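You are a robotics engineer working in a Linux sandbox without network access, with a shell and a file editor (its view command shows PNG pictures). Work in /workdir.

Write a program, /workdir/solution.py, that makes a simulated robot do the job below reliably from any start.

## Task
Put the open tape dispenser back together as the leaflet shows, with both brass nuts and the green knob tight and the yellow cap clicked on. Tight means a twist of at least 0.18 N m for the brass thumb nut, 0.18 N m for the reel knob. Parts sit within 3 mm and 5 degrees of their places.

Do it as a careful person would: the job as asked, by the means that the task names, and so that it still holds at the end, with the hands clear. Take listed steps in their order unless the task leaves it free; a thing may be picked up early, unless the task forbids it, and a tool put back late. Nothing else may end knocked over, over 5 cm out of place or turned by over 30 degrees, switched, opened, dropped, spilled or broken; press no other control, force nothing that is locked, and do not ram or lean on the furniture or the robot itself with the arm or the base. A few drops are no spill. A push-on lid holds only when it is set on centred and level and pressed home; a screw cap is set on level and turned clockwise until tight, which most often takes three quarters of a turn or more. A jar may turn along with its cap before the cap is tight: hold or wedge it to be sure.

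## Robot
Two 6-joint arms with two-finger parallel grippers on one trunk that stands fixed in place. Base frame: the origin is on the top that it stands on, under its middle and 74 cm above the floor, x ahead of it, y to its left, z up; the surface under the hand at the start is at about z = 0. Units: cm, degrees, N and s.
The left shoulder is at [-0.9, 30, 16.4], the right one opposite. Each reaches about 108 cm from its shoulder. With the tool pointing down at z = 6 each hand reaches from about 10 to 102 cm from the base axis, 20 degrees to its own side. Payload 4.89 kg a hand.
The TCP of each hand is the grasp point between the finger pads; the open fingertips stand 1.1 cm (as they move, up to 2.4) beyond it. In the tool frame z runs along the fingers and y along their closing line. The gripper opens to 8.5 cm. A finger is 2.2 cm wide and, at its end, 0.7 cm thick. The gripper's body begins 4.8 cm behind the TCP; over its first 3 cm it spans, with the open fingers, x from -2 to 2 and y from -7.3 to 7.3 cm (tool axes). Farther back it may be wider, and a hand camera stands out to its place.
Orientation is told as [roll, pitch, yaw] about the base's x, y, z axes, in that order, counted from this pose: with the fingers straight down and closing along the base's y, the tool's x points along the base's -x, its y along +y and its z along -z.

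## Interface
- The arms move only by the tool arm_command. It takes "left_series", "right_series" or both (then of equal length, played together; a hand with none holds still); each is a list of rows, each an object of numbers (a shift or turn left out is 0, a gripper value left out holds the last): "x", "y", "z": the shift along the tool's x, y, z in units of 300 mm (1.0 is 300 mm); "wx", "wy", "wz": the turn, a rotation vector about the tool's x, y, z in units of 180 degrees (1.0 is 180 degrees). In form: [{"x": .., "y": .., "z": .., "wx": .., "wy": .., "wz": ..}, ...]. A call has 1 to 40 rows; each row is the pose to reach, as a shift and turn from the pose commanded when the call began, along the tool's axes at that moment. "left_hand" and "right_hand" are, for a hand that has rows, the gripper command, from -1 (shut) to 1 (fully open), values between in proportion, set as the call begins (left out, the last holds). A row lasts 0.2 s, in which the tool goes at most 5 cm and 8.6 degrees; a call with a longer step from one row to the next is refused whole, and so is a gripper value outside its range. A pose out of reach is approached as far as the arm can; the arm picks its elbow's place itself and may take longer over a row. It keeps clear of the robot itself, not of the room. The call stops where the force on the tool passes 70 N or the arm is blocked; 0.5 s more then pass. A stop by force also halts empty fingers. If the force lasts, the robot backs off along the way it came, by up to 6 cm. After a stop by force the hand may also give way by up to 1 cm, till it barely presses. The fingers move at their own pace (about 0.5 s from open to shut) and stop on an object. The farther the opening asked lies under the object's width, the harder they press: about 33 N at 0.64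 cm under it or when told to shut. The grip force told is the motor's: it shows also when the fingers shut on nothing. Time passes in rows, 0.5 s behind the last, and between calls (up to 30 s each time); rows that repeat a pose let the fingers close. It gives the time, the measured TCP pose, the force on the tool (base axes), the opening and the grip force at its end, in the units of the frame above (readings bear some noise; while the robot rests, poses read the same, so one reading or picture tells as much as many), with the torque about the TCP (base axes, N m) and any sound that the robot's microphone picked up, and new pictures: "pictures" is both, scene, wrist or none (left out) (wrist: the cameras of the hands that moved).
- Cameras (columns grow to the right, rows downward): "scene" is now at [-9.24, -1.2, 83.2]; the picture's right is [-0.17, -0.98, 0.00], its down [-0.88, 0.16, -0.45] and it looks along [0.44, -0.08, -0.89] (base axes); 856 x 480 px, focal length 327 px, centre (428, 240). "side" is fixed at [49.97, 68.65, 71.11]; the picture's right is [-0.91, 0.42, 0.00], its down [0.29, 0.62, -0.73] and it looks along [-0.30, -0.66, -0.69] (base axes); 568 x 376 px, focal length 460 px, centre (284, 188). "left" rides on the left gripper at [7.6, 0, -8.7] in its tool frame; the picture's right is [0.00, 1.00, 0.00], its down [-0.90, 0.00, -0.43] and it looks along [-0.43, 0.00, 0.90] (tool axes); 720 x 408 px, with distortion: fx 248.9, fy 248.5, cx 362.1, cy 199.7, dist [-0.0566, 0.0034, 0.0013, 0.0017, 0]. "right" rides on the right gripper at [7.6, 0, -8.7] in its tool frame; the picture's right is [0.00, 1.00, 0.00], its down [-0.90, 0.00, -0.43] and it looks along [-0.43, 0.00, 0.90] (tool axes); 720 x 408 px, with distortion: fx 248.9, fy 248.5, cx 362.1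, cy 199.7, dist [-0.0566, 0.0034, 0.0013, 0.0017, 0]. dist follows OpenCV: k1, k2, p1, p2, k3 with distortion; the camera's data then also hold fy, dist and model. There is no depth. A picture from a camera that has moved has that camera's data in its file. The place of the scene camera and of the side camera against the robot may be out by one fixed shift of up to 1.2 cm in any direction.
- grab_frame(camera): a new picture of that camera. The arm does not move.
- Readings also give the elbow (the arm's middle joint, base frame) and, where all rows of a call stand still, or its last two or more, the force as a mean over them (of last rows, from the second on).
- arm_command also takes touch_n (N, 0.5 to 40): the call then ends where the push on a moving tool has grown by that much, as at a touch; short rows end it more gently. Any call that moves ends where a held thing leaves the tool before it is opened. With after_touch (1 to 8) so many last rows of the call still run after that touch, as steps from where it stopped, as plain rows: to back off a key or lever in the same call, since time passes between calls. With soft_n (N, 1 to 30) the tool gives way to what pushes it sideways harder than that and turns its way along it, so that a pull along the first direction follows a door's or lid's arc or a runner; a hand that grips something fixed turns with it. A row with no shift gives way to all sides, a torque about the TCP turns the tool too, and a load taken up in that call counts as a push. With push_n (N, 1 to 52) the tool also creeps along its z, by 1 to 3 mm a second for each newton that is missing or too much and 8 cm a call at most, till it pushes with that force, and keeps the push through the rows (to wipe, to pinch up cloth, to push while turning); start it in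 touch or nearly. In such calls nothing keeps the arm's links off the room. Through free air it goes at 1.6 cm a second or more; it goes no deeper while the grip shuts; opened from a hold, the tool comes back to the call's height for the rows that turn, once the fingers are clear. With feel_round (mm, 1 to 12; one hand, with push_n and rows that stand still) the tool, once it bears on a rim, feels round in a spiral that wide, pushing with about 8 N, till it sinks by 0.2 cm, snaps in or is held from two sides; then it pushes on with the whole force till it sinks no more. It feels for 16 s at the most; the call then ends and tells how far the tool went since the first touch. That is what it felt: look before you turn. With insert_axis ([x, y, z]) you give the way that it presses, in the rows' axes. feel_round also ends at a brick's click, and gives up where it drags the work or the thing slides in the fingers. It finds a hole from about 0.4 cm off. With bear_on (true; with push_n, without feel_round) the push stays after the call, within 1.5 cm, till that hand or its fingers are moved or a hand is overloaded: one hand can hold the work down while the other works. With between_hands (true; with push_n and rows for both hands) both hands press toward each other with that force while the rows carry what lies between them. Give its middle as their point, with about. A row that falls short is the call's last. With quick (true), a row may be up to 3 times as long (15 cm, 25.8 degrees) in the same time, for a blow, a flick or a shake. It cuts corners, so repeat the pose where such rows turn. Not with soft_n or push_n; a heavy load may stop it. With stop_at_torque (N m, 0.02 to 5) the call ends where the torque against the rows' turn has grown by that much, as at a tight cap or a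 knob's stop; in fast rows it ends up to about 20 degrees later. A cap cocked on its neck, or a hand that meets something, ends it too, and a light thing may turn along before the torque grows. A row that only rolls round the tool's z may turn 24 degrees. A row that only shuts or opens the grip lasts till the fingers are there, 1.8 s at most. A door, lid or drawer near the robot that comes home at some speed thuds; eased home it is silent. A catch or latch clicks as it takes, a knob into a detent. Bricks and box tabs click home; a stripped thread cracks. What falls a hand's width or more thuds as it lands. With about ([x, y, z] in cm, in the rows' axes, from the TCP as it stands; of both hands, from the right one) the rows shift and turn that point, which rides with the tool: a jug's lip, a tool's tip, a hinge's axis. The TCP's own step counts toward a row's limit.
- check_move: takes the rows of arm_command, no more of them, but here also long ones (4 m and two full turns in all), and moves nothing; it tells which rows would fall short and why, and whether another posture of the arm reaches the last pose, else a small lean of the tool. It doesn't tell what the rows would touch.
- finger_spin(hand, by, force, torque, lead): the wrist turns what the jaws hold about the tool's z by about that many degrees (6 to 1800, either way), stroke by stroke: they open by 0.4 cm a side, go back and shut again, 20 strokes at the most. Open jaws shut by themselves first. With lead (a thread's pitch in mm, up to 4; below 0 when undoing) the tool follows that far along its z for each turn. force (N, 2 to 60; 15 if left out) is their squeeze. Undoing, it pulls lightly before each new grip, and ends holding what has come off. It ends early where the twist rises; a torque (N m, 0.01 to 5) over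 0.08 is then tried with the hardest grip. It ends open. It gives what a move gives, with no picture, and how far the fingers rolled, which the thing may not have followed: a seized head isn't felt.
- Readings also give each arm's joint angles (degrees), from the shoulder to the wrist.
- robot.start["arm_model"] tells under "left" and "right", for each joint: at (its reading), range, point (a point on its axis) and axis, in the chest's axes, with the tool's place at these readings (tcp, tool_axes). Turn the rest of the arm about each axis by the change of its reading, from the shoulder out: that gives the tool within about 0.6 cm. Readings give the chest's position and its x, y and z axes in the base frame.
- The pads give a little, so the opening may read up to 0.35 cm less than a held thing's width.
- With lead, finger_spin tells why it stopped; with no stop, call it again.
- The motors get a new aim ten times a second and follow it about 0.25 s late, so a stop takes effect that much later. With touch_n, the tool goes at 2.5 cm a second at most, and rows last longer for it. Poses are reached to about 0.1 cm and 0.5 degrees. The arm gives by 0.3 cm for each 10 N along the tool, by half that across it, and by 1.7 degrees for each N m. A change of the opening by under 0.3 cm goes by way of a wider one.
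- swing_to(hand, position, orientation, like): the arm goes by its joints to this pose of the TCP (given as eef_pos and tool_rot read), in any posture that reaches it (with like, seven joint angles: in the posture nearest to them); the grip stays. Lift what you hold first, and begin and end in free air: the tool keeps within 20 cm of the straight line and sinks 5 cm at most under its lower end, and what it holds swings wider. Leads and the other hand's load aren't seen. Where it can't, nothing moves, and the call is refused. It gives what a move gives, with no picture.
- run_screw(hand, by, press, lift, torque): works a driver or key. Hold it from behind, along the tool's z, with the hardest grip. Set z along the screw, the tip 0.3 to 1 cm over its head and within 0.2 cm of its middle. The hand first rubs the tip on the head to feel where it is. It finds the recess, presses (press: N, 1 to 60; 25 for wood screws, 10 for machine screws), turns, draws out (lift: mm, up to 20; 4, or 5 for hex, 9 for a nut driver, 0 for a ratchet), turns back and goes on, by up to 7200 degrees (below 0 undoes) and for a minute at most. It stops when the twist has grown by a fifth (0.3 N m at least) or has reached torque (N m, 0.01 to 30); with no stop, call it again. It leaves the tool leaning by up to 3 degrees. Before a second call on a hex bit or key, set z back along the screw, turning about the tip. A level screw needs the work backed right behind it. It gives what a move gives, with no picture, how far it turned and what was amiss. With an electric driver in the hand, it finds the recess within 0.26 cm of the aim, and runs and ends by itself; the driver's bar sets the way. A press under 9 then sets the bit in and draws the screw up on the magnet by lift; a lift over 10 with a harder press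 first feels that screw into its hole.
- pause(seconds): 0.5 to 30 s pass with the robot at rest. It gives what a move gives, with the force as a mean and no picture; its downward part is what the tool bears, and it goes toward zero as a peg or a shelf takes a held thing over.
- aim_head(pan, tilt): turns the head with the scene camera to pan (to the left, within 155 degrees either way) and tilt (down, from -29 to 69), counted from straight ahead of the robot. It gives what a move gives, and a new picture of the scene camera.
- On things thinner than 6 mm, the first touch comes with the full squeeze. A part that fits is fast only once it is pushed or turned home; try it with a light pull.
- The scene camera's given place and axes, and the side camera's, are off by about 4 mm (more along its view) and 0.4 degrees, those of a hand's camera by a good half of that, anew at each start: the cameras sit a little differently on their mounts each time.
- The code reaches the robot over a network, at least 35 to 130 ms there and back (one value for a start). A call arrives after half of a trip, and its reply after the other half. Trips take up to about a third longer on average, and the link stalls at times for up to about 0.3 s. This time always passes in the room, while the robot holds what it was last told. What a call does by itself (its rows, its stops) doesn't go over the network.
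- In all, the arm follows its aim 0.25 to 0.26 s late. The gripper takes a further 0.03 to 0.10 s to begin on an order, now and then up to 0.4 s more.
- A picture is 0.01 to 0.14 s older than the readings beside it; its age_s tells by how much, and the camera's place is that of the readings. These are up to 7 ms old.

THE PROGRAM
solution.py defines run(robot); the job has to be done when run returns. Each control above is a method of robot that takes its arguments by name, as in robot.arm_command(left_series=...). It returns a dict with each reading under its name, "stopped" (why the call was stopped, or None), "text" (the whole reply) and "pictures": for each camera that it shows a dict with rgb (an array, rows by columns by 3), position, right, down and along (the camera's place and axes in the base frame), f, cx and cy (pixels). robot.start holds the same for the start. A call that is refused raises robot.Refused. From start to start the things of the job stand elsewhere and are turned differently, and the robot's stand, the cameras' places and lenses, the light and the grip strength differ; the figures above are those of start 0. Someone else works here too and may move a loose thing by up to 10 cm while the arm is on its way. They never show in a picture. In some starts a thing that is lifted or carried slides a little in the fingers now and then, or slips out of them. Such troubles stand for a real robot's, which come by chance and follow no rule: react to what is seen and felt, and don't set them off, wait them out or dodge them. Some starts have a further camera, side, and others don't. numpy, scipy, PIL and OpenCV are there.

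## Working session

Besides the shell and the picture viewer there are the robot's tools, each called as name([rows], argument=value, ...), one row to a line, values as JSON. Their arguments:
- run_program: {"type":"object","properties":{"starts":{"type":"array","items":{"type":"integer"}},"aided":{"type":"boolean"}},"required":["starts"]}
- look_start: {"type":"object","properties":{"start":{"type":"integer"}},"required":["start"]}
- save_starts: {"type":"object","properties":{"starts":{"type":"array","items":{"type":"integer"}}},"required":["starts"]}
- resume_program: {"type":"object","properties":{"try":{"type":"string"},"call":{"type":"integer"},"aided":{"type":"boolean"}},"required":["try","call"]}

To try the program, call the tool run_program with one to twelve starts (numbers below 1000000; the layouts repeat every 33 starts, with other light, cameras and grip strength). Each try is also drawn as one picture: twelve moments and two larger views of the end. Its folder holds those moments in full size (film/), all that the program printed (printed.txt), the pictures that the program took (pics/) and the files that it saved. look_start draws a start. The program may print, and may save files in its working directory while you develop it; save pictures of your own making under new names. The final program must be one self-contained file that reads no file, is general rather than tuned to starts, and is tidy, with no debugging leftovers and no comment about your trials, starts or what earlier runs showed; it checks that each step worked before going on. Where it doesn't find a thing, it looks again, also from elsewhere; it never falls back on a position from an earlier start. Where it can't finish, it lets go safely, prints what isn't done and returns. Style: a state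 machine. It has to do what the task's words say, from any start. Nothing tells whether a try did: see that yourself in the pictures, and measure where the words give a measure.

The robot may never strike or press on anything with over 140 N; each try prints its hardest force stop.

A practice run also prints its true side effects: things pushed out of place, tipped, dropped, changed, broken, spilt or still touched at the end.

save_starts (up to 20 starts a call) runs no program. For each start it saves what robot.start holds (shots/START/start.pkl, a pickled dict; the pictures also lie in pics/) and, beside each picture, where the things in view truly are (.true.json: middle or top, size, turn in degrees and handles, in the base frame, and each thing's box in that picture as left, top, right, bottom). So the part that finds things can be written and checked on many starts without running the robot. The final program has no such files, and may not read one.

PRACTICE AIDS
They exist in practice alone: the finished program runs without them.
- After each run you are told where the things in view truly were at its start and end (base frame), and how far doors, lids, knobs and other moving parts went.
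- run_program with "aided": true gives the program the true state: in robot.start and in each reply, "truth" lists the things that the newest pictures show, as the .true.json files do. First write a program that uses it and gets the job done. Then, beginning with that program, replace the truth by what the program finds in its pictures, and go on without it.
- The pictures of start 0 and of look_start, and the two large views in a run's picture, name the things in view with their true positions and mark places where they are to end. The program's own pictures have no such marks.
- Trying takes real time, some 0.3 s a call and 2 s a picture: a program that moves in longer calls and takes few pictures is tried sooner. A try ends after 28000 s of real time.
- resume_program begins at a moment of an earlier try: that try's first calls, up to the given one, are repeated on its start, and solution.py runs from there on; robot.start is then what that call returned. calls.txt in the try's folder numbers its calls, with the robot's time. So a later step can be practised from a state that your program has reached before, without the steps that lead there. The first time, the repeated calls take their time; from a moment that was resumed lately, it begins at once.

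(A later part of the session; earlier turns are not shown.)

```bash
cd /workdir && cat src/d_fit.py src/e_things.py src/f_plan.py
```

```text
# ---------------------------------------------------------------- fitting shapes to pictures

def outside(excess):
    """The distance from a solid, given by how far a point lies beyond it in each of its directions."""
    excess = np.asarray(excess)
    return np.sqrt((np.maximum(excess, 0) ** 2).sum(0)) + np.minimum(excess.max(0), 0)


class Shape:
    """A thing in its own frame.

    Its bulk is posts (x, y, radius, foot, top) and blocks (low corner, high corner);
    its edges are the posts' sides, level circles (x, y, z, radius) and lines (start, end).
    """

    def __init__(self, posts=(), circles=(), lines=(), blocks=(), spacing=0.3):
        self.posts, self.blocks = np.reshape(posts, (-1, 5)), np.reshape(blocks, (-1, 2, 3))
        self.spacing = spacing
        points, tangents = [np.zeros((0, 3))], [np.zeros((0, 3))]
        for x, y, z, radius in circles:
            angles = np.linspace(0, 2 * np.pi, int(np.clip(2 * np.pi * radius / spacing, 12, 48)), endpoint=False)
            points.append([x, y, z] + radius * heading(angles))
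            tangents.append(heading(angles + np.pi / 2))
        for start, end in np.reshape(lines, (-1, 2, 3)):
            points.append(self._spread(start, end))
            tangents.append(np.tile(unit(end - start), (len(points[-1]), 1)))
        self.points, self.tangents = np.vstack(points), np.vstack(tangents)

    def _spread(self, start, end):
        count = int(np.clip(np.linalg.norm(end - start) / self.spacing, 1, 20))
        return start + (end - start) * (np.arange(count)[:, None] + 0.5) / count

    def joined(self, part, offset):
        """This shape with another one added at an offset."""
        both = Shape(np.vstack([self.posts, part.posts + offset[[0, 1, 2, 2, 2]] * [1, 1, 0, 1, 1]]),
                     blocks=np.vstack([self.blocks, part.blocks + offset]))
        both.points, both.tangents = np.vstack([self.points, part.points + offset]), np.vstack([self.tangents, part.tangents])
        return both

    def distance(self, points, limit):
        """How far each point is from the bulk, below 0 inside it; beyond the limit, only a lower bound."""
        x, y, radius, foot, top = self.posts.T
        corners = np.vstack([*self.blocks, np.c_[x - radius, y - radius, foot], np.c_[x + radius, y + radius, top]])
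        distance = outside(np.maximum(corners.min(0) - points, points - corners.max(0)).T)
        close = distance < limit
        if close.any():
            near = points[close].T[:, :, None]
            round_ones = outside([np.hypot(near[0] - x, near[1] - y) - radius, np.maximum(near[2] - top, foot - near[2])])
            square_ones = outside(np.maximum(self.blocks[:, 0].T[:, None] - near, near - self.blocks[:, 1].T[:, None]))
            distance[close] = np.hstack([round_ones, square_ones]).min(1)
        return distance

    def hides(self, points, eye):
        """Which of these points the bulk covers from the eye."""
        ray = np.where(np.abs(eye - points) < 1e-6, 1e-6, eye - points)
        faces = np.sort([(self.blocks[:, :1] + 0.03 - points) / ray, (self.blocks[:, 1:] - 0.03 - points) / ray], axis=0)
        boxed = faces[0].max(2).clip(0) < faces[1].min(2).clip(None, 1)
        x, y, radius, foot, top = self.posts.T[:, :, None]
        ends = np.sort([(foot + 0.03 - points[:, 2]) / ray[:, 2], (top - 0.03 - points[:, 2]) / ray[:, 2]], axis=0).clip(0, 1)
        dx, dy = points[:, 0] - x, points[:, 1] - y
        nearest = np.clip(-(dx * ray[:, 0] + dy * ray[:, 1]) / np.maximum((ray[:, :2] ** 2).sum(1), 1e-9), *ends)
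        inside = np.hypot(dx + nearest * ray[:, 0], dy + nearest * ray[:, 1]) < radius - 0.03
        return (inside & (ends[1] > ends[0])).any(0) | boxed.any(0)

    def outline(self, eye):
        """Points on the edges that show from the eye, and the edges' directions there."""
        points, tangents = [self.points], [self.tangents]
        for x, y, radius, foot, top in self.posts:
            away = np.hypot(eye[0] - x, eye[1] - y)
            if away > 1.5 * radius and top - foot > 0.5:
                sides = heading(np.arctan2(eye[1] - y, eye[0] - x) + np.arccos(radius / away) * np.array([1, -1]))
                for side in radius * sides:
                    points.append(self._spread(side + [x, y, foot], side + [x, y, top]))
                    tangents.append(np.tile(UP, (len(points[-1]), 1)))
        points, tangents = np.vstack(points), np.vstack(tangents)
        seen = ~self.hides(points, eye)
        return points[seen], tangents[seen]


class Body:
    """A shape at a place. `slack` tells how far a fit may shift and turn it along its own axes."""

    def __init__(self, shape, origin, axes=np.eye(3), slack=(1, 1, 0, 0, 0, 0)):
        self.shape, self.origin, self.axes = shape, np.array(origin, float), np.array(axes, float)
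        self.slack = np.array(slack, float)

    def local(self, points):
        return (points - self.origin) @ self.axes

    def world(self, points):
        return self.origin + np.asarray(points) @ self.axes.T

    def distance(self, points, limit=10.0):
        return self.shape.distance(self.local(points), limit)

    def hides(self, points, eye):
        return self.shape.hides(self.local(points), self.local(eye))

    def edges(self, view, others=()):
        """The points of its outline that a view can see, with their pixels and the edges' normals there."""
        points, tangents = self.shape.outline(self.local(view.place))
        points, tangents = self.world(points), tangents @ self.axes.T
        pixels = view.project(points)
        along = view.project(points + 0.05 * tangents) - pixels
        seen = view.sees(pixels) & (np.linalg.norm(along, axis=1) > 0.06)
        for other in others:
            if other is not self:
                seen &= ~other.hides(points, view.place)
        return points[seen], pixels[seen], unit(along[seen, ::-1] * [1, -1])


def nearest_edges(view, pixels, normals, reach):
    """How far along each normal the picture has an edge, and how distinct that is (0 to 1)."""
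    steps = np.arange(-reach - 1, reach + 1.1, 0.5)
    line = pixels[:, None] + steps[:, None] * normals[:, None]
    aside = 0.5 * normals[:, None, ::-1] * [1, -1]
    profile = (view.sample(line + aside) + view.sample(line - aside)) / 2
    slope, steps = np.linalg.norm(profile[:, 2:] - profile[:, :-2], axis=2), steps[1:-1]
    inner = slope[:, 1:-1]
    peaks = (inner >= slope[:, 2:]) * (inner > slope[:, :-2]) * inner * np.exp(-1.4 * (steps[1:-1] / reach) ** 2)
    best, each = peaks.argmax(1) + 1, np.arange(len(pixels))
    before, peak, after = slope[each, best - 1], slope[each, best], slope[each, best + 1]
    offset = steps[best] + np.clip(0.25 * (before - after) / np.minimum(before - 2 * peak + after, -1e-6), -0.5, 0.5)
    return offset, (peaks.max(1) > 0) * peak ** 2 / (peak ** 2 + 10.0 ** 2)


MOUNT_SLACK = np.array([0.3, 0.3, 0.5, 0.3 * DEG, 0.3 * DEG, 0.3 * DEG])


def adjust(bodies, views, reaches=(4, 3, 2, 1.5, 1.5), others=(), calibrate=()):
    """Moves the bodies, and the camera mounts of the hands in `calibrate`, till the outlines lie on edges."""
    slack = np.concatenate([body.slack for body in bodies] + [MOUNT_SLACK] * len(calibrate))
    mounts = [next(view.mount for view in views if view.hand == hand) for hand in calibrate]
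    moved = np.concatenate([np.zeros(6 * len(bodies)), *mounts]) / np.maximum(slack, 1e-9)
    for reach in reaches:
        blocks, misses, weights = [], [], []
        for (index, body), view in itertools.product(enumerate(bodies), views):
            points, pixels, normals = body.edges(view, others)
            if len(points) < 6:
                continue
            miss, weight = nearest_edges(view, pixels, normals, reach)
            shift = ((view.project(points[:, None] + 0.01 * np.eye(3)) - pixels[:, None]) * normals[:, None]).sum(2) / 0.01
            block = np.zeros((len(points), len(slack)))
            block[:, 6 * index:6 * index + 6] = np.hstack([shift @ body.axes,
                                                           np.cross(points - body.origin, shift) @ body.axes])
            if view.hand in calibrate:
                first = 6 * (len(bodies) + calibrate.index(view.hand))
                block[:, first:first + 6] = -np.hstack([shift @ view.given_axes,
                                                        np.cross(points - view.place, shift) @ view.given_axes])
            blocks.append(block * slack), misses.append(miss), weights.append(weight)
        if not blocks:
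            return
        block, miss, weight = np.vstack(blocks), np.concatenate(misses), np.concatenate(weights)
        step = np.zeros(len(slack))
        for scale in np.geomspace(reach, max(reach / 5, 0.35), 4):
            robust = weight / (1 + ((miss - block @ step) / scale) ** 2)
            step = np.linalg.solve(block.T @ (block * robust[:, None]) + np.eye(len(slack)),
                                   block.T @ (robust * miss) - moved)
        moved += step
        changes = (step * slack).reshape(-1, 6)
        for body, change in zip(bodies, changes):
            body.origin, body.axes = body.world(change[:3]), body.axes @ turn(change[3:])
        for mount, change in zip(mounts, changes[len(bodies):]):
            mount += change


def likeness(body, views, others=(), shifts=None):
    """How well edges run along a body's visible outline (up to 1); with shifts of the body, for each of them."""
    tried = np.zeros((1, 3)) if shifts is None else shifts
    total, count = np.zeros(len(tried)), 5
    for view in views:
        points, pixels, normals = body.edges(view, others)
        if len(points):
            gradient = (view.project(points[:, None] + 0.1 * np.eye(3)) - pixels[:, None]) / 0.1
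            shifted = pixels + np.tensordot(tried, gradient, (1, 1))
            total += (view.sample(shifted, view.grain) * doubled_angle(normals)).sum((1, 2))
            count += len(points)
    return total[0] / count if shifts is None else total / count


def exactness(body, views, others=()):
    """The share of a body's visible outline that has an edge within less than a pixel."""
    total, count = 0.0, 5
    for view in views:
        points, pixels, normals = body.edges(view, others)
        if len(points):
            miss, weight = nearest_edges(view, pixels, normals, 2)
            total, count = total + weight @ np.exp(-1.4 * miss ** 2), count + len(points)
    return total / count


def snap(body, views, shifts, others=()):
    """Moves a body by the best of these shifts and returns its likeness there."""
    scores = likeness(body, views, others, shifts)
    body.origin = body.origin + shifts[scores.argmax()]
    return scores.max()


def level_shifts(reach, step):
    steps = np.arange(-reach, reach + step / 2, step)
    return np.array([(x, y, 0) for x in steps for y in steps if np.hypot(x, y) < 1.1 * reach])


# ---------------------------------------------------------------- the dispenser and its surroundings

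def rectangle(half_x, half_y, z, trim=0.0):
    corners = np.array([[half_x, half_y, z], [-half_x, half_y, z], [-half_x, -half_y, z], [half_x, -half_y, z]])
    return [(a + trim * unit(b - a), b - trim * unit(b - a)) for a, b in zip(corners, np.roll(corners, -1, 0))]


def turned(steps, rims):
    """A round shape from its steps (radius, foot, top), the lowest first, and its rims (height, radius)."""
    return Shape([(0, 0, *step) for step in steps], [(0, 0, *rim) for rim in rims])


def tube(radius, height, bore):
    return turned([(radius, 0, height)], itertools.product((0, height), (radius, bore)))


@dataclass(frozen=True, eq=False)
class Kind:
    """One sort of part, standing on its foot."""
    name: str
    shape: Shape
    radius: float
    height: float
    width: float            # between the pads
    hold: float             # height of the fingertips over its foot
    face: tuple             # radius and height of a ring on its plainest upper face
    tone: tuple             # that face's colour, as `tone` gives it
    spread: tuple = (0.45, 0.15, 0.15)
    rolls: bool = True      # it can come to rest on its side
    one_way: bool = False   # it works only with the right end up
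    band: tuple = None      # from and to which height the pads can hold it, if not all over

    @property
    def middle(self):
        return self.height / 2 * UP

    def rise(self, tilt):
        """The height of its middle over its lowest point when it is tilted."""
        steps = self.shape.posts[:, 2:] if len(self.shape.posts) else np.array([[self.width / 2, 0, self.height]])
        return np.max(steps[:, :1] * np.sin(tilt) + (self.height / 2 - steps[:, 1:]) * np.cos(tilt))


BUSH = Kind("bush", tube(0.8, 0.9, 0.43), 0.8, 0.9, 1.6, 0.2, (0.62, 0.9), (4.8, 0.1, -0.5), (0.6, 0.15, 0.3))
PINCH = Kind("pinch roller", tube(1.19, 3.0, 0.43), 1.19, 3.0, 2.4, 1.0, (0.9, 3.0), (4.7, -0.3, 0.38), (0.6, 0.25, 0.2))
FEED = Kind("feed roller", tube(1.16, 3.0, 0.43), 1.16, 3.0, 2.36, 1.0, (0.8, 3.0), (5.3, 0, 0))
SLEEVE = Kind("sleeve", tube(0.77, 4.0, 0.34), 0.77, 4.0, 1.55, 1.6, (0.55, 4.0), (4.2, -0.04, -0.03))
BAR = Kind("bridge bar", Shape([], [(0, y, 0.6, radius) for y, radius in ((-5.6, 0.35), (-1.23, 0.44), (1.23, 0.44), (5.6, 0.35))],
                               rectangle(1.3, 6.8, 0.6, trim=0.2), [([-1.3, -6.8, 0], [1.3, 6.8, 0.6])]),
           6.9, 0.6, 2.6, -0.2, (0.6, 0.6), (4.7, 1.0, 0.08), (0.45, 0.35, 0.2), rolls=False)
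NUT = Kind("thumb nut", turned([(0.68, 0, 0.6), (1.25, 0.6, 1.5)], [(1.5, 1.25), (1.5, 0.35), (0.6, 1.25), (0, 0.68), (0, 0.35)]),
           1.25, 1.5, 2.55, 0.45, (0.8, 1.5), (4.8, 0.17, -0.72), (0.6, 0.17, 0.35), one_way=True, band=(0.6, 1.5))
SPOOL = Kind("guide spool", turned([(1.3, 0, 0.6), (0.85, 0.6, 3.3), (1.3, 3.3, 3.9)], itertools.product((0, 3.9), (1.3, 0.43))),
             1.3, 3.9, 2.6, 0.3, (0.85, 3.9), (5.35, 0, -0.02))
CAP = Kind("cap", turned([(0.8, 0, 1.2), (0.55, 1.2, 1.5)], [(1.2, 0.8), (0, 0.8), (0, 0.39)]),
           0.8, 1.5, 1.6, 0.35, (0.35, 1.5), (4.9, 0.2, -0.98), (0.45, 0.15, 0.25), one_way=True, band=(0, 1.2))
HUB = Kind("reel hub", turned([(1.29, 0, 0.95), (4.58, 0.95, 1.24), (3.75, 1.24, 2.14), (3.53, 2.14, 2.43), (1.29, 2.43, 4.6)],
                              [(4.6, 1.29), (4.6, 0.43), (2.43, 3.53), (1.24, 4.58)]),
           4.58, 4.6, 2.58, 2.75, (3.0, 1.24), (4.33, 0, 0), rolls=False, one_way=True, band=(2.43, 4.6))
ROLL = Kind("tape roll", turned([(5.27, 0, 2.0)], [(2.0, 5.25), (2.0, 3.83), (0, 5.27)]),
            5.27, 2.0, 1.6, 1.2, (4.7, 2.0), (4.8, 1.0, 0.18), (0.45, 0.35, 0.2), rolls=False)
FLANGE = Kind("reel flange", turned([(4.6, 0, 0.3), (1.95, 0.3, 1.5)], [(1.5, 1.92), (1.5, 1.33), (0.3, 4.6)]),
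              4.6, 1.5, 3.94, 0.55, (3.2, 0.3), (4.95, -0.02, 0.03), rolls=False, one_way=True, band=(0.3, 1.5))
KNOB = Kind("reel knob", tube(1.71, 1.6, 0.44), 1.71, 1.6, 3.5, 0.4, (1.1, 1.6), (4.65, -0.75, -0.43), (0.45, 0.3, 0.13),
            one_way=True)


@dataclass(frozen=True)
class Shaft:
    """A shaft or stud, in the frame of the case."""
    name: str
    x: float
    y: float
    radius: float
    tip: float


PLATE, CASE_RIM = 5.0, 4.55
PINCH_SHAFT, FEED_SHAFT = Shaft("pinch shaft", -7.8, 1.23, 0.39, 9.55), Shaft("feed shaft", -7.8, -1.23, 0.39, 9.55)
PINCH_STUD, FEED_STUD = Shaft("pinch-side stud", -7.8, 5.6, 0.29, 10.9), Shaft("feed-side stud", -7.8, -5.6, 0.29, 10.9)
GUIDE, SPINDLE = Shaft("guide shaft", -2.6, -5.0, 0.39, 9.85), Shaft("spindle", 5.0, 1.4, 0.39, 11.1)
SHAFTS = (PINCH_SHAFT, FEED_SHAFT, PINCH_STUD, FEED_STUD, GUIDE, SPINDLE)
ROW = Shaft("row of shafts", -7.8, 0.0, 0.0, 10.9)
CASE = Shape([(shaft.x, shaft.y, shaft.radius, PLATE, shaft.tip - 0.16) for shaft in SHAFTS],
             [(shaft.x, shaft.y, shaft.tip, 0.08 + 0.4 * shaft.radius) for shaft in SHAFTS]
             + [(shaft.x, shaft.y, PLATE, shaft.radius) for shaft in SHAFTS],
             rectangle(10.68, 7.6, CASE_RIM, trim=1.0),
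             [([-10.2, -7.15, 0], [10.2, 7.15, PLATE]), ([-10.68, -7.6, 0], [10.68, 7.6, CASE_RIM])])


@dataclass(frozen=True)
class Step:
    """One step of the leaflet: a part goes down a shaft till its foot is at the height of its seat."""
    kind: Kind
    shaft: Shaft
    seat: float
    pitch_mm: float = 0.0
    thread: float = 0.0     # how much of the way is screwed
    taper: float = 0.0      # how much of the way it finds by itself

    def __str__(self):
        return f"{self.kind.name} on the {self.shaft.name}"


STEPS = (Step(BUSH, PINCH_SHAFT, PLATE), Step(BUSH, FEED_SHAFT, PLATE), Step(PINCH, PINCH_SHAFT, 5.9),
         Step(FEED, FEED_SHAFT, 5.9), Step(SLEEVE, PINCH_STUD, PLATE), Step(SLEEVE, FEED_STUD, PLATE),
         Step(BAR, ROW, 9.0), Step(NUT, PINCH_STUD, 9.6, 1.0, 0.5), Step(NUT, FEED_STUD, 9.6, 1.0, 0.5),
         Step(SPOOL, GUIDE, PLATE), Step(CAP, GUIDE, 8.97), Step(HUB, SPINDLE, PLATE), Step(ROLL, SPINDLE, 6.25, taper=0.85),
         Step(FLANGE, SPINDLE, 8.25), Step(KNOB, SPINDLE, 9.7, 1.25, 0.85))

TRAY_TOP, BAR_REST, BIN_TOP = 0.8, 2.0, 13.0
TRAY = Shape([(1.0, y, 0.3, TRAY_TOP, 2.3) for y in (3.0, 8.6)], [], rectangle(10.0, 12.5, TRAY_TOP, trim=0.5),
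             [([-10, -12.5, 0], [10, 12.5, TRAY_TOP])] + [([4.9, y - 0.5, 0], [8.7, y + 0.5, BAR_REST]) for y in (-3.4, 3.4)])
LEAFLET_RISE = np.array([np.cos(62 * DEG), 0, np.sin(62 * DEG)])
LEAFLET = Shape([], [], [([0, y, 0], [0, y + 14, 0]) for y in (-21, -7, 7)]
                + [([0, y, 0], [0, y, 0] + 20 * LEAFLET_RISE) for y in (-21, 21)],
                [([x, -21, 0], [20, 21, z + 0.3]) for x, _, z in np.arange(0.0, 31.0, 1.0)[:, None] * LEAFLET_RISE]
                + [([20, -150, 0], [40, 150, 150])])


# ---------------------------------------------------------------- the bench from above

CELL = 0.25
GRID = np.stack(np.meshgrid(np.arange(-6, 68, CELL), np.arange(-70, 76, CELL), indexing="ij"), -1)


def peaks(image, apart, count):
    """The cells of the highest local maxima of a plan."""
    rows, columns = np.nonzero(image == ndimage.maximum_filter(image, 2 * int(apart / CELL) + 1))
    best = np.argsort(-image[rows, columns])[:count]
    return list(zip(rows[best], columns[best]))


def mean_over(image, points, weights=1.0):
    """For each cell of a plan, the weighted mean of the plan at these offsets from it."""
    half = int(np.abs(points[:, :2]).max() / CELL) + 4
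    kernel = np.zeros((2 * half + 1, 2 * half + 1), np.float32)
    np.add.at(kernel, tuple(np.rint(points[:, :2].T / CELL).astype(int) + half), weights / len(points))
    kernel = cv2.GaussianBlur(kernel, (0, 0), 0.5 + half / 70)
    return cv2.filter2D(image.astype(np.float32), -1, kernel, borderType=cv2.BORDER_CONSTANT)


class Plan:
    """The views laid over one another at a height: what lies at that height is sharp, and glare is outvoted."""

    def __init__(self, views, height):
        points = np.dstack([GRID, np.broadcast_to(height, GRID.shape[:2])])
        layers = np.full((len(views), *GRID.shape[:2], 3), 999, np.float32)
        grain = np.zeros(GRID.shape, np.float32)
        for layer, view in zip(layers, views):
            offsets = points - view.place
            steep = np.hypot(offsets[..., 0], offsets[..., 1]) < -1.4 * offsets[..., 2]
            pixels = view.project(points[steep])
            layer[steep] = np.where(view.sees(pixels)[:, None], view.sample(pixels), 999)
            grain += edge_directions(layer) * (ndimage.maximum_filter(layer[..., 0], 3) < 999)[..., None]
        self.count = (layers[..., 0] < 999).sum(0)
        self.grain = grain / (self.count[..., None] + 0.5).astype(np.float32)
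        middle = np.stack([np.maximum(self.count - 1, 0) // 2, self.count // 2])[..., None]
        self.colour = np.take_along_axis(np.sort(layers, axis=0), middle, 0).mean(0) * (self.count > 0)[..., None]

    def match(self, shape, level, yaws=(0.0,)):
        """For each cell, how well a shape's edges near its own height `level` fit there at best, and at which yaw."""
        flat = (np.abs(shape.points[:, 2] - level) < 0.35) & (np.abs(shape.tangents[:, 2]) < 0.1)
        scores = []
        for yaw in yaws:
            points, tangents = (each[flat] @ turn(yaw * UP).T for each in (shape.points, shape.tangents))
            normals = doubled_angle(tangents[:, :2] * [1, -1])
            scores.append(sum(mean_over(self.grain[..., k], points, normals[:, k]) for k in range(2)))
        return np.max(scores, axis=0), np.take(yaws, np.argmax(scores, axis=0))
```

```bash
cd /workdir && cat src/g_find.py
```

```text
# ---------------------------------------------------------------- finding things

FLAT_SLACK = (1, 1, 0, 0, 0, 0.1)
RING = heading(np.arange(12) * 30 * DEG)
NUT_ON_ITS_EDGE = 46 * DEG


def find_flat(shape, level, plan, views, yaws, count, flips=(0.0,), others=()):
    """The best place for a shape that stands on the bench and has straight edges at a known height."""
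    score, yaw = plan.match(shape, level, yaws)
    bodies = [Body(shape, [*GRID[cell], 0], turn((yaw[cell] + flip) * UP), FLAT_SLACK)
              for cell in peaks(score, 1.5, count) for flip in flips]
    for body in bodies:
        adjust([body], views, (6, 4, 2.5, 1.5), others)
    return max(bodies, key=lambda body: likeness(body, views, others))


def find_case(shape, views):
    return find_flat(shape, CASE_RIM, Plan(views, CASE_RIM), views, np.arange(0, 180, 3) * DEG, 4, (0.0, np.pi))


def find_fixtures(views, case):
    """The tray, the leaflet with the wall behind it, and the blue bin if there is one."""
    plan, yaws = Plan(views, TRAY_TOP / 2), np.arange(-21, 22, 1.5) * DEG
    fixtures = [find_flat(TRAY, TRAY_TOP, plan, views, yaws, 3, others=[case]),
                find_flat(LEAFLET, 0, plan, views, yaws, 10, others=[case])]
    red, green, blue = np.moveaxis(plan.colour, -1, 0)
    bulk = ndimage.binary_opening((blue > 1.5 * red) & (blue > 1.15 * green), np.ones((17, 17)))
    if bulk.any():
        low, high = GRID[bulk].min(0) - 1.5, GRID[bulk].max(0) + 1.5
        fixtures.append(Body(Shape(blocks=[([*low, 0], [*np.where(high > GRID[-1, -1], high + 15, high), BIN_TOP])]), np.zeros(3)))
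    return fixtures


def tone(colour):
    """Brightness, red against green and blue against green, as logarithms."""
    red, green, blue = np.moveaxis(np.log(colour + 12), -1, 0)
    return np.stack([(red + green + blue) / 3, red - green, blue - green], -1)


def colour_fit(kind, colour, leeway=1.0):
    """From 1 for the colour of this kind of part down to 0."""
    return 1 / (1 + (((tone(colour) - kind.tone) / kind.spread) ** 2).sum(-1) ** 2 / (5 * leeway ** 4))


class Part(Body):
    """A part at a place."""

    def __init__(self, kind, centre, axes=np.eye(3)):
        super().__init__(kind.shape, centre - axes @ kind.middle, axes, (1, 1, 0, 0, 0, 0.1 * (kind is BAR)))
        self.kind, self.score = kind, 0.0
        if self.tipped:
            lying = abs(self.tilt - np.pi / 2) < DEG
            self.slack = np.array([0, 1, 1, 0.2, 0, 0] if lying else [0.15, 0.15, 0.15, 0.03, 0.05, 0.1 * (kind is BAR)])

    @classmethod
    def resting(cls, kind, place, floor, yaw=0.0, tilt=0.0):
        return cls(kind, np.array([*place[:2], floor + kind.rise(tilt)]), turn(yaw * UP) @ turn([0, tilt, 0]))

    def reversed(self):
        part = Part(self.kind, self.centre, self.axes * [-1, 1, -1])
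        part.score = self.score
        return part

    @property
    def centre(self):
        return self.world(self.kind.middle)

    @property
    def yaw(self):
        return np.arctan2(-self.axes[0, 1], self.axes[1, 1])

    @property
    def tilt(self):
        return np.arccos(np.clip(self.axes[2, 2], -1, 1))

    @property
    def upright(self):
        return self.tilt < 4 * DEG

    @property
    def tipped(self):
        return 4 * DEG <= self.tilt < 172 * DEG

    @property
    def lengthwise(self):
        return self.axes[:, 1 if self.kind is BAR else 2]

    def rate(self, views, others):
        """Notes and returns how much the pictures look like this part, by its edges and its colour."""
        radius, height = self.kind.face
        ring = self.world(radius * RING + height * UP)
        if self.tilt > 120 * DEG:
            ring = self.world(0.7 * self.kind.radius * RING)
        elif self.tilt > 60 * DEG and self.kind.rolls:
            ring = self.centre + 0.4 * RING + 0.7 * self.kind.radius * UP
        colours = [np.zeros((0, 3))]
        for view in views:
            pixels = view.project(ring)
            hidden = np.any([body.hides(ring, view.place) for body in others], axis=0)
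            colours.append(view.sample(pixels)[view.sees(pixels) & ~hidden])
        colours = np.vstack(colours)
        fit = colour_fit(self.kind, np.median(colours, axis=0), 1.3 if self.tipped else 1.0) if len(colours) else 0.0
        self.score = likeness(self, views, others) - 0.4 * (1 - fit)
        return self.score


class Scene:
    """Where the case, the fixtures and the loose parts are."""

    def __init__(self):
        self.case, self.fixtures, self.parts = None, [], []

    def replace(self, old, *new):
        self.parts = [part for part in self.parts if part is not old] + list(new)

    def bodies(self, near, reach, without=None):
        """The case, the fixtures, and the loose parts near a place."""
        return [self.case, *self.fixtures] + [part for part in self.parts if part is not without
                                              and np.linalg.norm((part.centre - near)[:2]) < reach + part.kind.radius]

    def seated(self, step, yaw=0.0, foot=None):
        """The part of a step on its shaft, with its foot at its seat or at another height."""
        place = [step.shaft.x, step.shaft.y, step.seat if foot is None else foot]
        return Part(step.kind, self.case.world(place + step.kind.middle), self.case.axes @ turn(yaw * UP))

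    def on_shaft(self, step, views):
        """The part of a step at that height on its shaft at which the views show it best, rated by the clearest view."""
        parts = [self.seated(step, 0, foot) for foot in np.arange(step.seat - 0.1, step.shaft.tip + 0.2, 0.1)]
        part = max(parts, key=lambda part: likeness(part, views, [self.case]) - 0.08 * (part.origin[2] > step.seat + 0.25))
        part.score = max(part.rate([view], [self.case]) for view in views)
        if step.kind is ROLL and part.score < 0.65:
            aslant = [Part.resting(ROLL, part.centre + off * heading(yaw), floor, yaw, tilt * DEG) for yaw in np.arange(12) * 30 * DEG
                      for off, floor, tilt in ((0.4, step.seat, 7), (1.8, PLATE, 21))]
            return self.likeliest([part, *self.fitted(aslant, views, level_shifts(0.6, 0.15), (5, 4, 2.5, 1.5, 1.5))], views)
        return part

    def add_to_case(self, step):
        self.case.shape = self.case.shape.joined(step.kind.shape, np.array([step.shaft.x, step.shaft.y, step.seat]))

    def floor(self, places):
        """The height of the bench, the tray or the case's plate at these places."""
        points = np.concatenate([places[..., :2], np.zeros_like(places[..., :1])], -1)
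        on_tray, on_case = ((np.abs(body.local(points)[..., :2]) < body.shape.blocks[0, 1, :2]).all(-1)
                            for body in (self.fixtures[0], self.case))
        return np.where(on_case, PLATE, np.where(on_tray, TRAY_TOP, 0.0))

    def stances(self, kind, place, yaw):
        """The ways in which a part could rest at a place, the likelier ones first."""
        floor, yaws = float(self.floor(place)), np.arange(12) * 30 * DEG
        if kind is BAR:
            yield [Part.resting(kind, place, foot, yaw) for foot in {floor, BAR_REST if floor == TRAY_TOP else floor}]
            return
        yield [Part.resting(kind, place, foot, 0, tilt) for foot in set(self.floor(place + 0.8 * RING[:, :2]))
               for tilt in (0, np.pi)[:1 + (kind in (NUT, CAP))]]
        if kind.rolls:
            tray = self.fixtures[0]
            local = tray.local(np.array([*place, 0]))[:2]
            beyond = np.abs(local) - tray.shape.blocks[0, 1, :2]
            if -0.3 < beyond.max() < max(kind.radius, kind.height / 2) + 0.5:
                outward = tray.axes[:, beyond.argmax()] * np.sign(local[beyond.argmax()])
                away = np.arctan2(outward[1], outward[0])
                if kind.height < 2:
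                    leans = [(away, tilt * DEG) for tilt in (22, 32, 42, 52) if 2 * kind.radius * np.sin(tilt * DEG) > TRAY_TOP]
                else:
                    leans = [(away + change * DEG, 76 * DEG) for change in range(120, 241, 20)]
                yield [Part.resting(kind, place, 0, *lean) for lean in leans]
            yield [Part.resting(kind, place, floor, each, np.pi / 2) for each in (yaws if kind in (NUT, CAP) else yaws / 2)]
            if kind is NUT:
                yield [Part.resting(kind, place, floor, each, NUT_ON_ITS_EDGE) for each in yaws]

    def leanings(self, kind, place, yaw):
        """The ways in which a fallen part could lean on something."""
        floors = set(self.floor(place + kind.radius * RING[:, :2]))
        if kind is not BAR:
            return [Part.resting(kind, place, floor, each * DEG, tilt * DEG)
                    for floor, each, tilt in itertools.product(floors, range(0, 360, 30), (14, 28, 42, 56))]
        leans = [(0, roll, 0) for roll in (22, 44, 66, 88)] + [(pitch, 0, 0) for pitch in (10, 20, 30, 40, 50)]
        turns = [turn(each * UP) @ turn(np.array(lean) * DEG) for each in (yaw, yaw + np.pi) for lean in leans]
        half = kind.shape.blocks[0, 1] - kind.middle
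        return [Part(kind, np.array([*place, floor + np.abs(axes[2]) @ half]), axes) for floor in floors for axes in turns]

    def fitted(self, guesses, views, shifts, reaches):
        """The three best of these guesses, fitted to the views."""
        best = sorted(guesses, key=lambda guess: snap(guess, views, shifts, [self.case]))[-3:]
        for part in best:
            adjust([part], views, reaches, [self.case])
            part.rate(views, [self.case])
        return best

    def recognise(self, kind, place, yaw, views, thorough=False):
        """The part of this kind, in whatever stance, that the views show best near a place."""
        views, found = [view for view in views if np.linalg.norm(view.place[:2] - place) < 1.3 * view.place[2]], []
        for guesses in self.stances(kind, place, yaw):
            found += self.fitted(guesses, views, level_shifts(2.1 if thorough else 0.6, 0.15), (2.5, 1.5, 1.5))
            if not thorough and max(part.score for part in found) > 0.62:
                break
        best = self.likeliest(found, views)
        if thorough and best.score < 0.6:
            fits = self.fitted(self.leanings(kind, place, yaw), views, level_shifts(2.4, 0.3), (5, 4, 2.5, 1.5, 1.5))
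            leaning = self.likeliest(fits, views)
            if leaning.score > max(best.score + 0.1, 0.4):
                return leaning
        return best

    def likeliest(self, parts, views):
        return max(parts, key=lambda part: exactness(part, views, [self.case]) + 0.3 * part.score)

    def measure(self, part, view):
        """The part, in the same stance, at the place nearby at which a close view shows it."""
        seen = Part(part.kind, part.centre, part.axes)
        seen.slack *= np.abs(np.r_[part.axes[2], 1 - np.abs(part.axes[2])]) < 0.5
        snap(seen, [view], level_shifts(0.6, 0.1), [self.case])
        adjust([seen], [view], (3, 2, 1.5, 1.5), [self.case])
        seen.rate([view], [self.case])
        return seen

    def find_parts(self, kinds, views):
        """Finds one loose part for each entry of `kinds`, as far as the views show them; it tries hardest for the first."""
        floor = self.floor(GRID)
        above = np.dstack([GRID, floor + 0.3]).reshape(-1, 3)
        solid = [self.case, *self.fixtures[1:]]
        free = np.concatenate([room_distance(row, solid, 0.3) for row in np.split(above, len(GRID))]).reshape(floor.shape) > 0.25
        plan_at = functools.lru_cache(maxsize=None)(lambda level: Plan(views, floor + level))
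        likely = {kind: likely_places(kind, plan_at, free | (kind is ROLL)) for kind in dict.fromkeys(kinds)}
        self.parts, wanted, first = [], list(kinds), kinds[0]
        self.adopt([self.recognise(kind, place, yaw, views) for kind, places in likely.items()
                    for rank, place, yaw in places if rank < kinds.count(kind) + 2], wanted)
        if first in wanted:
            unclaimed = [(place, yaw) for _, place, yaw in likely[first]
                         if not any(overlap(Part.resting(first, place, 0, yaw), part) for part in self.parts)]
            self.adopt([self.recognise(first, place, yaw, views, thorough=True) for place, yaw in unclaimed[:6]], wanted)

    def adopt(self, candidates, wanted):
        """Takes the best candidates for the kinds that are still wanted."""
        for part in sorted(candidates, key=lambda part: -part.score - 0.04 * min(part.kind.radius, 5)):
            if part.score > 0.25 and part.kind in wanted and not any(overlap(part, found) for found in self.parts):
                self.parts.append(part)
                wanted.remove(part.kind)


def likely_places(kind, plan_at, free):
    """The rank, place and yaw of each spot at which the plans look like this kind of part, standing or lying."""
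    radius, height = kind.face
    outlines = [(kind.shape, height, height, radius, np.arange(0, 180, 5) * DEG if kind is BAR else (0.0,))]
    if kind.rolls:
        outlines.append((Shape(lines=rectangle(kind.height / 2, kind.radius, 0)), 0, kind.radius, 0.4, np.arange(0, 180, 20) * DEG))
    if kind is BAR:
        outlines.append((Shape(lines=rectangle(kind.height / 2, kind.radius, 0)), 0, kind.width, 0.2, np.arange(0, 180, 5) * DEG))
    spots, places = [], []
    for shape, level, lift, radius, yaws in outlines:
        plan = plan_at(min((0.8, 1.5, 2.0, 3.0, 4.0), key=lambda each: abs(each - lift)))
        score, yaw = plan.match(shape, level, yaws)
        score = (score + 0.05) * mean_over(colour_fit(kind, plan.colour, 1.2), radius * RING) * free
        spots += [(rank, GRID[cell], yaw[cell]) for rank, cell in enumerate(peaks(score, 1.0, 10))]
    for rank, place, yaw in sorted(spots, key=lambda spot: spot[0]):
        if all(np.linalg.norm(place - earlier) > 0.6 for _, earlier, _ in places):
            places.append((rank, place, yaw))
    return places


def overlap(a, b):
    return any(one.kind is not ROLL and one.distance(two.centre[None] + [0, 0, 1] * np.arange(-2, 3)[:, None]).min() < 0.3
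               for one, two in ((a, b), (b, a)))


def room_distance(points, bodies, limit=10.0):
    """The distance of each point from the nearest of these bodies."""
    return np.min([body.distance(points, limit) for body in bodies] + [np.full(len(points), 99.0)], axis=0)
```

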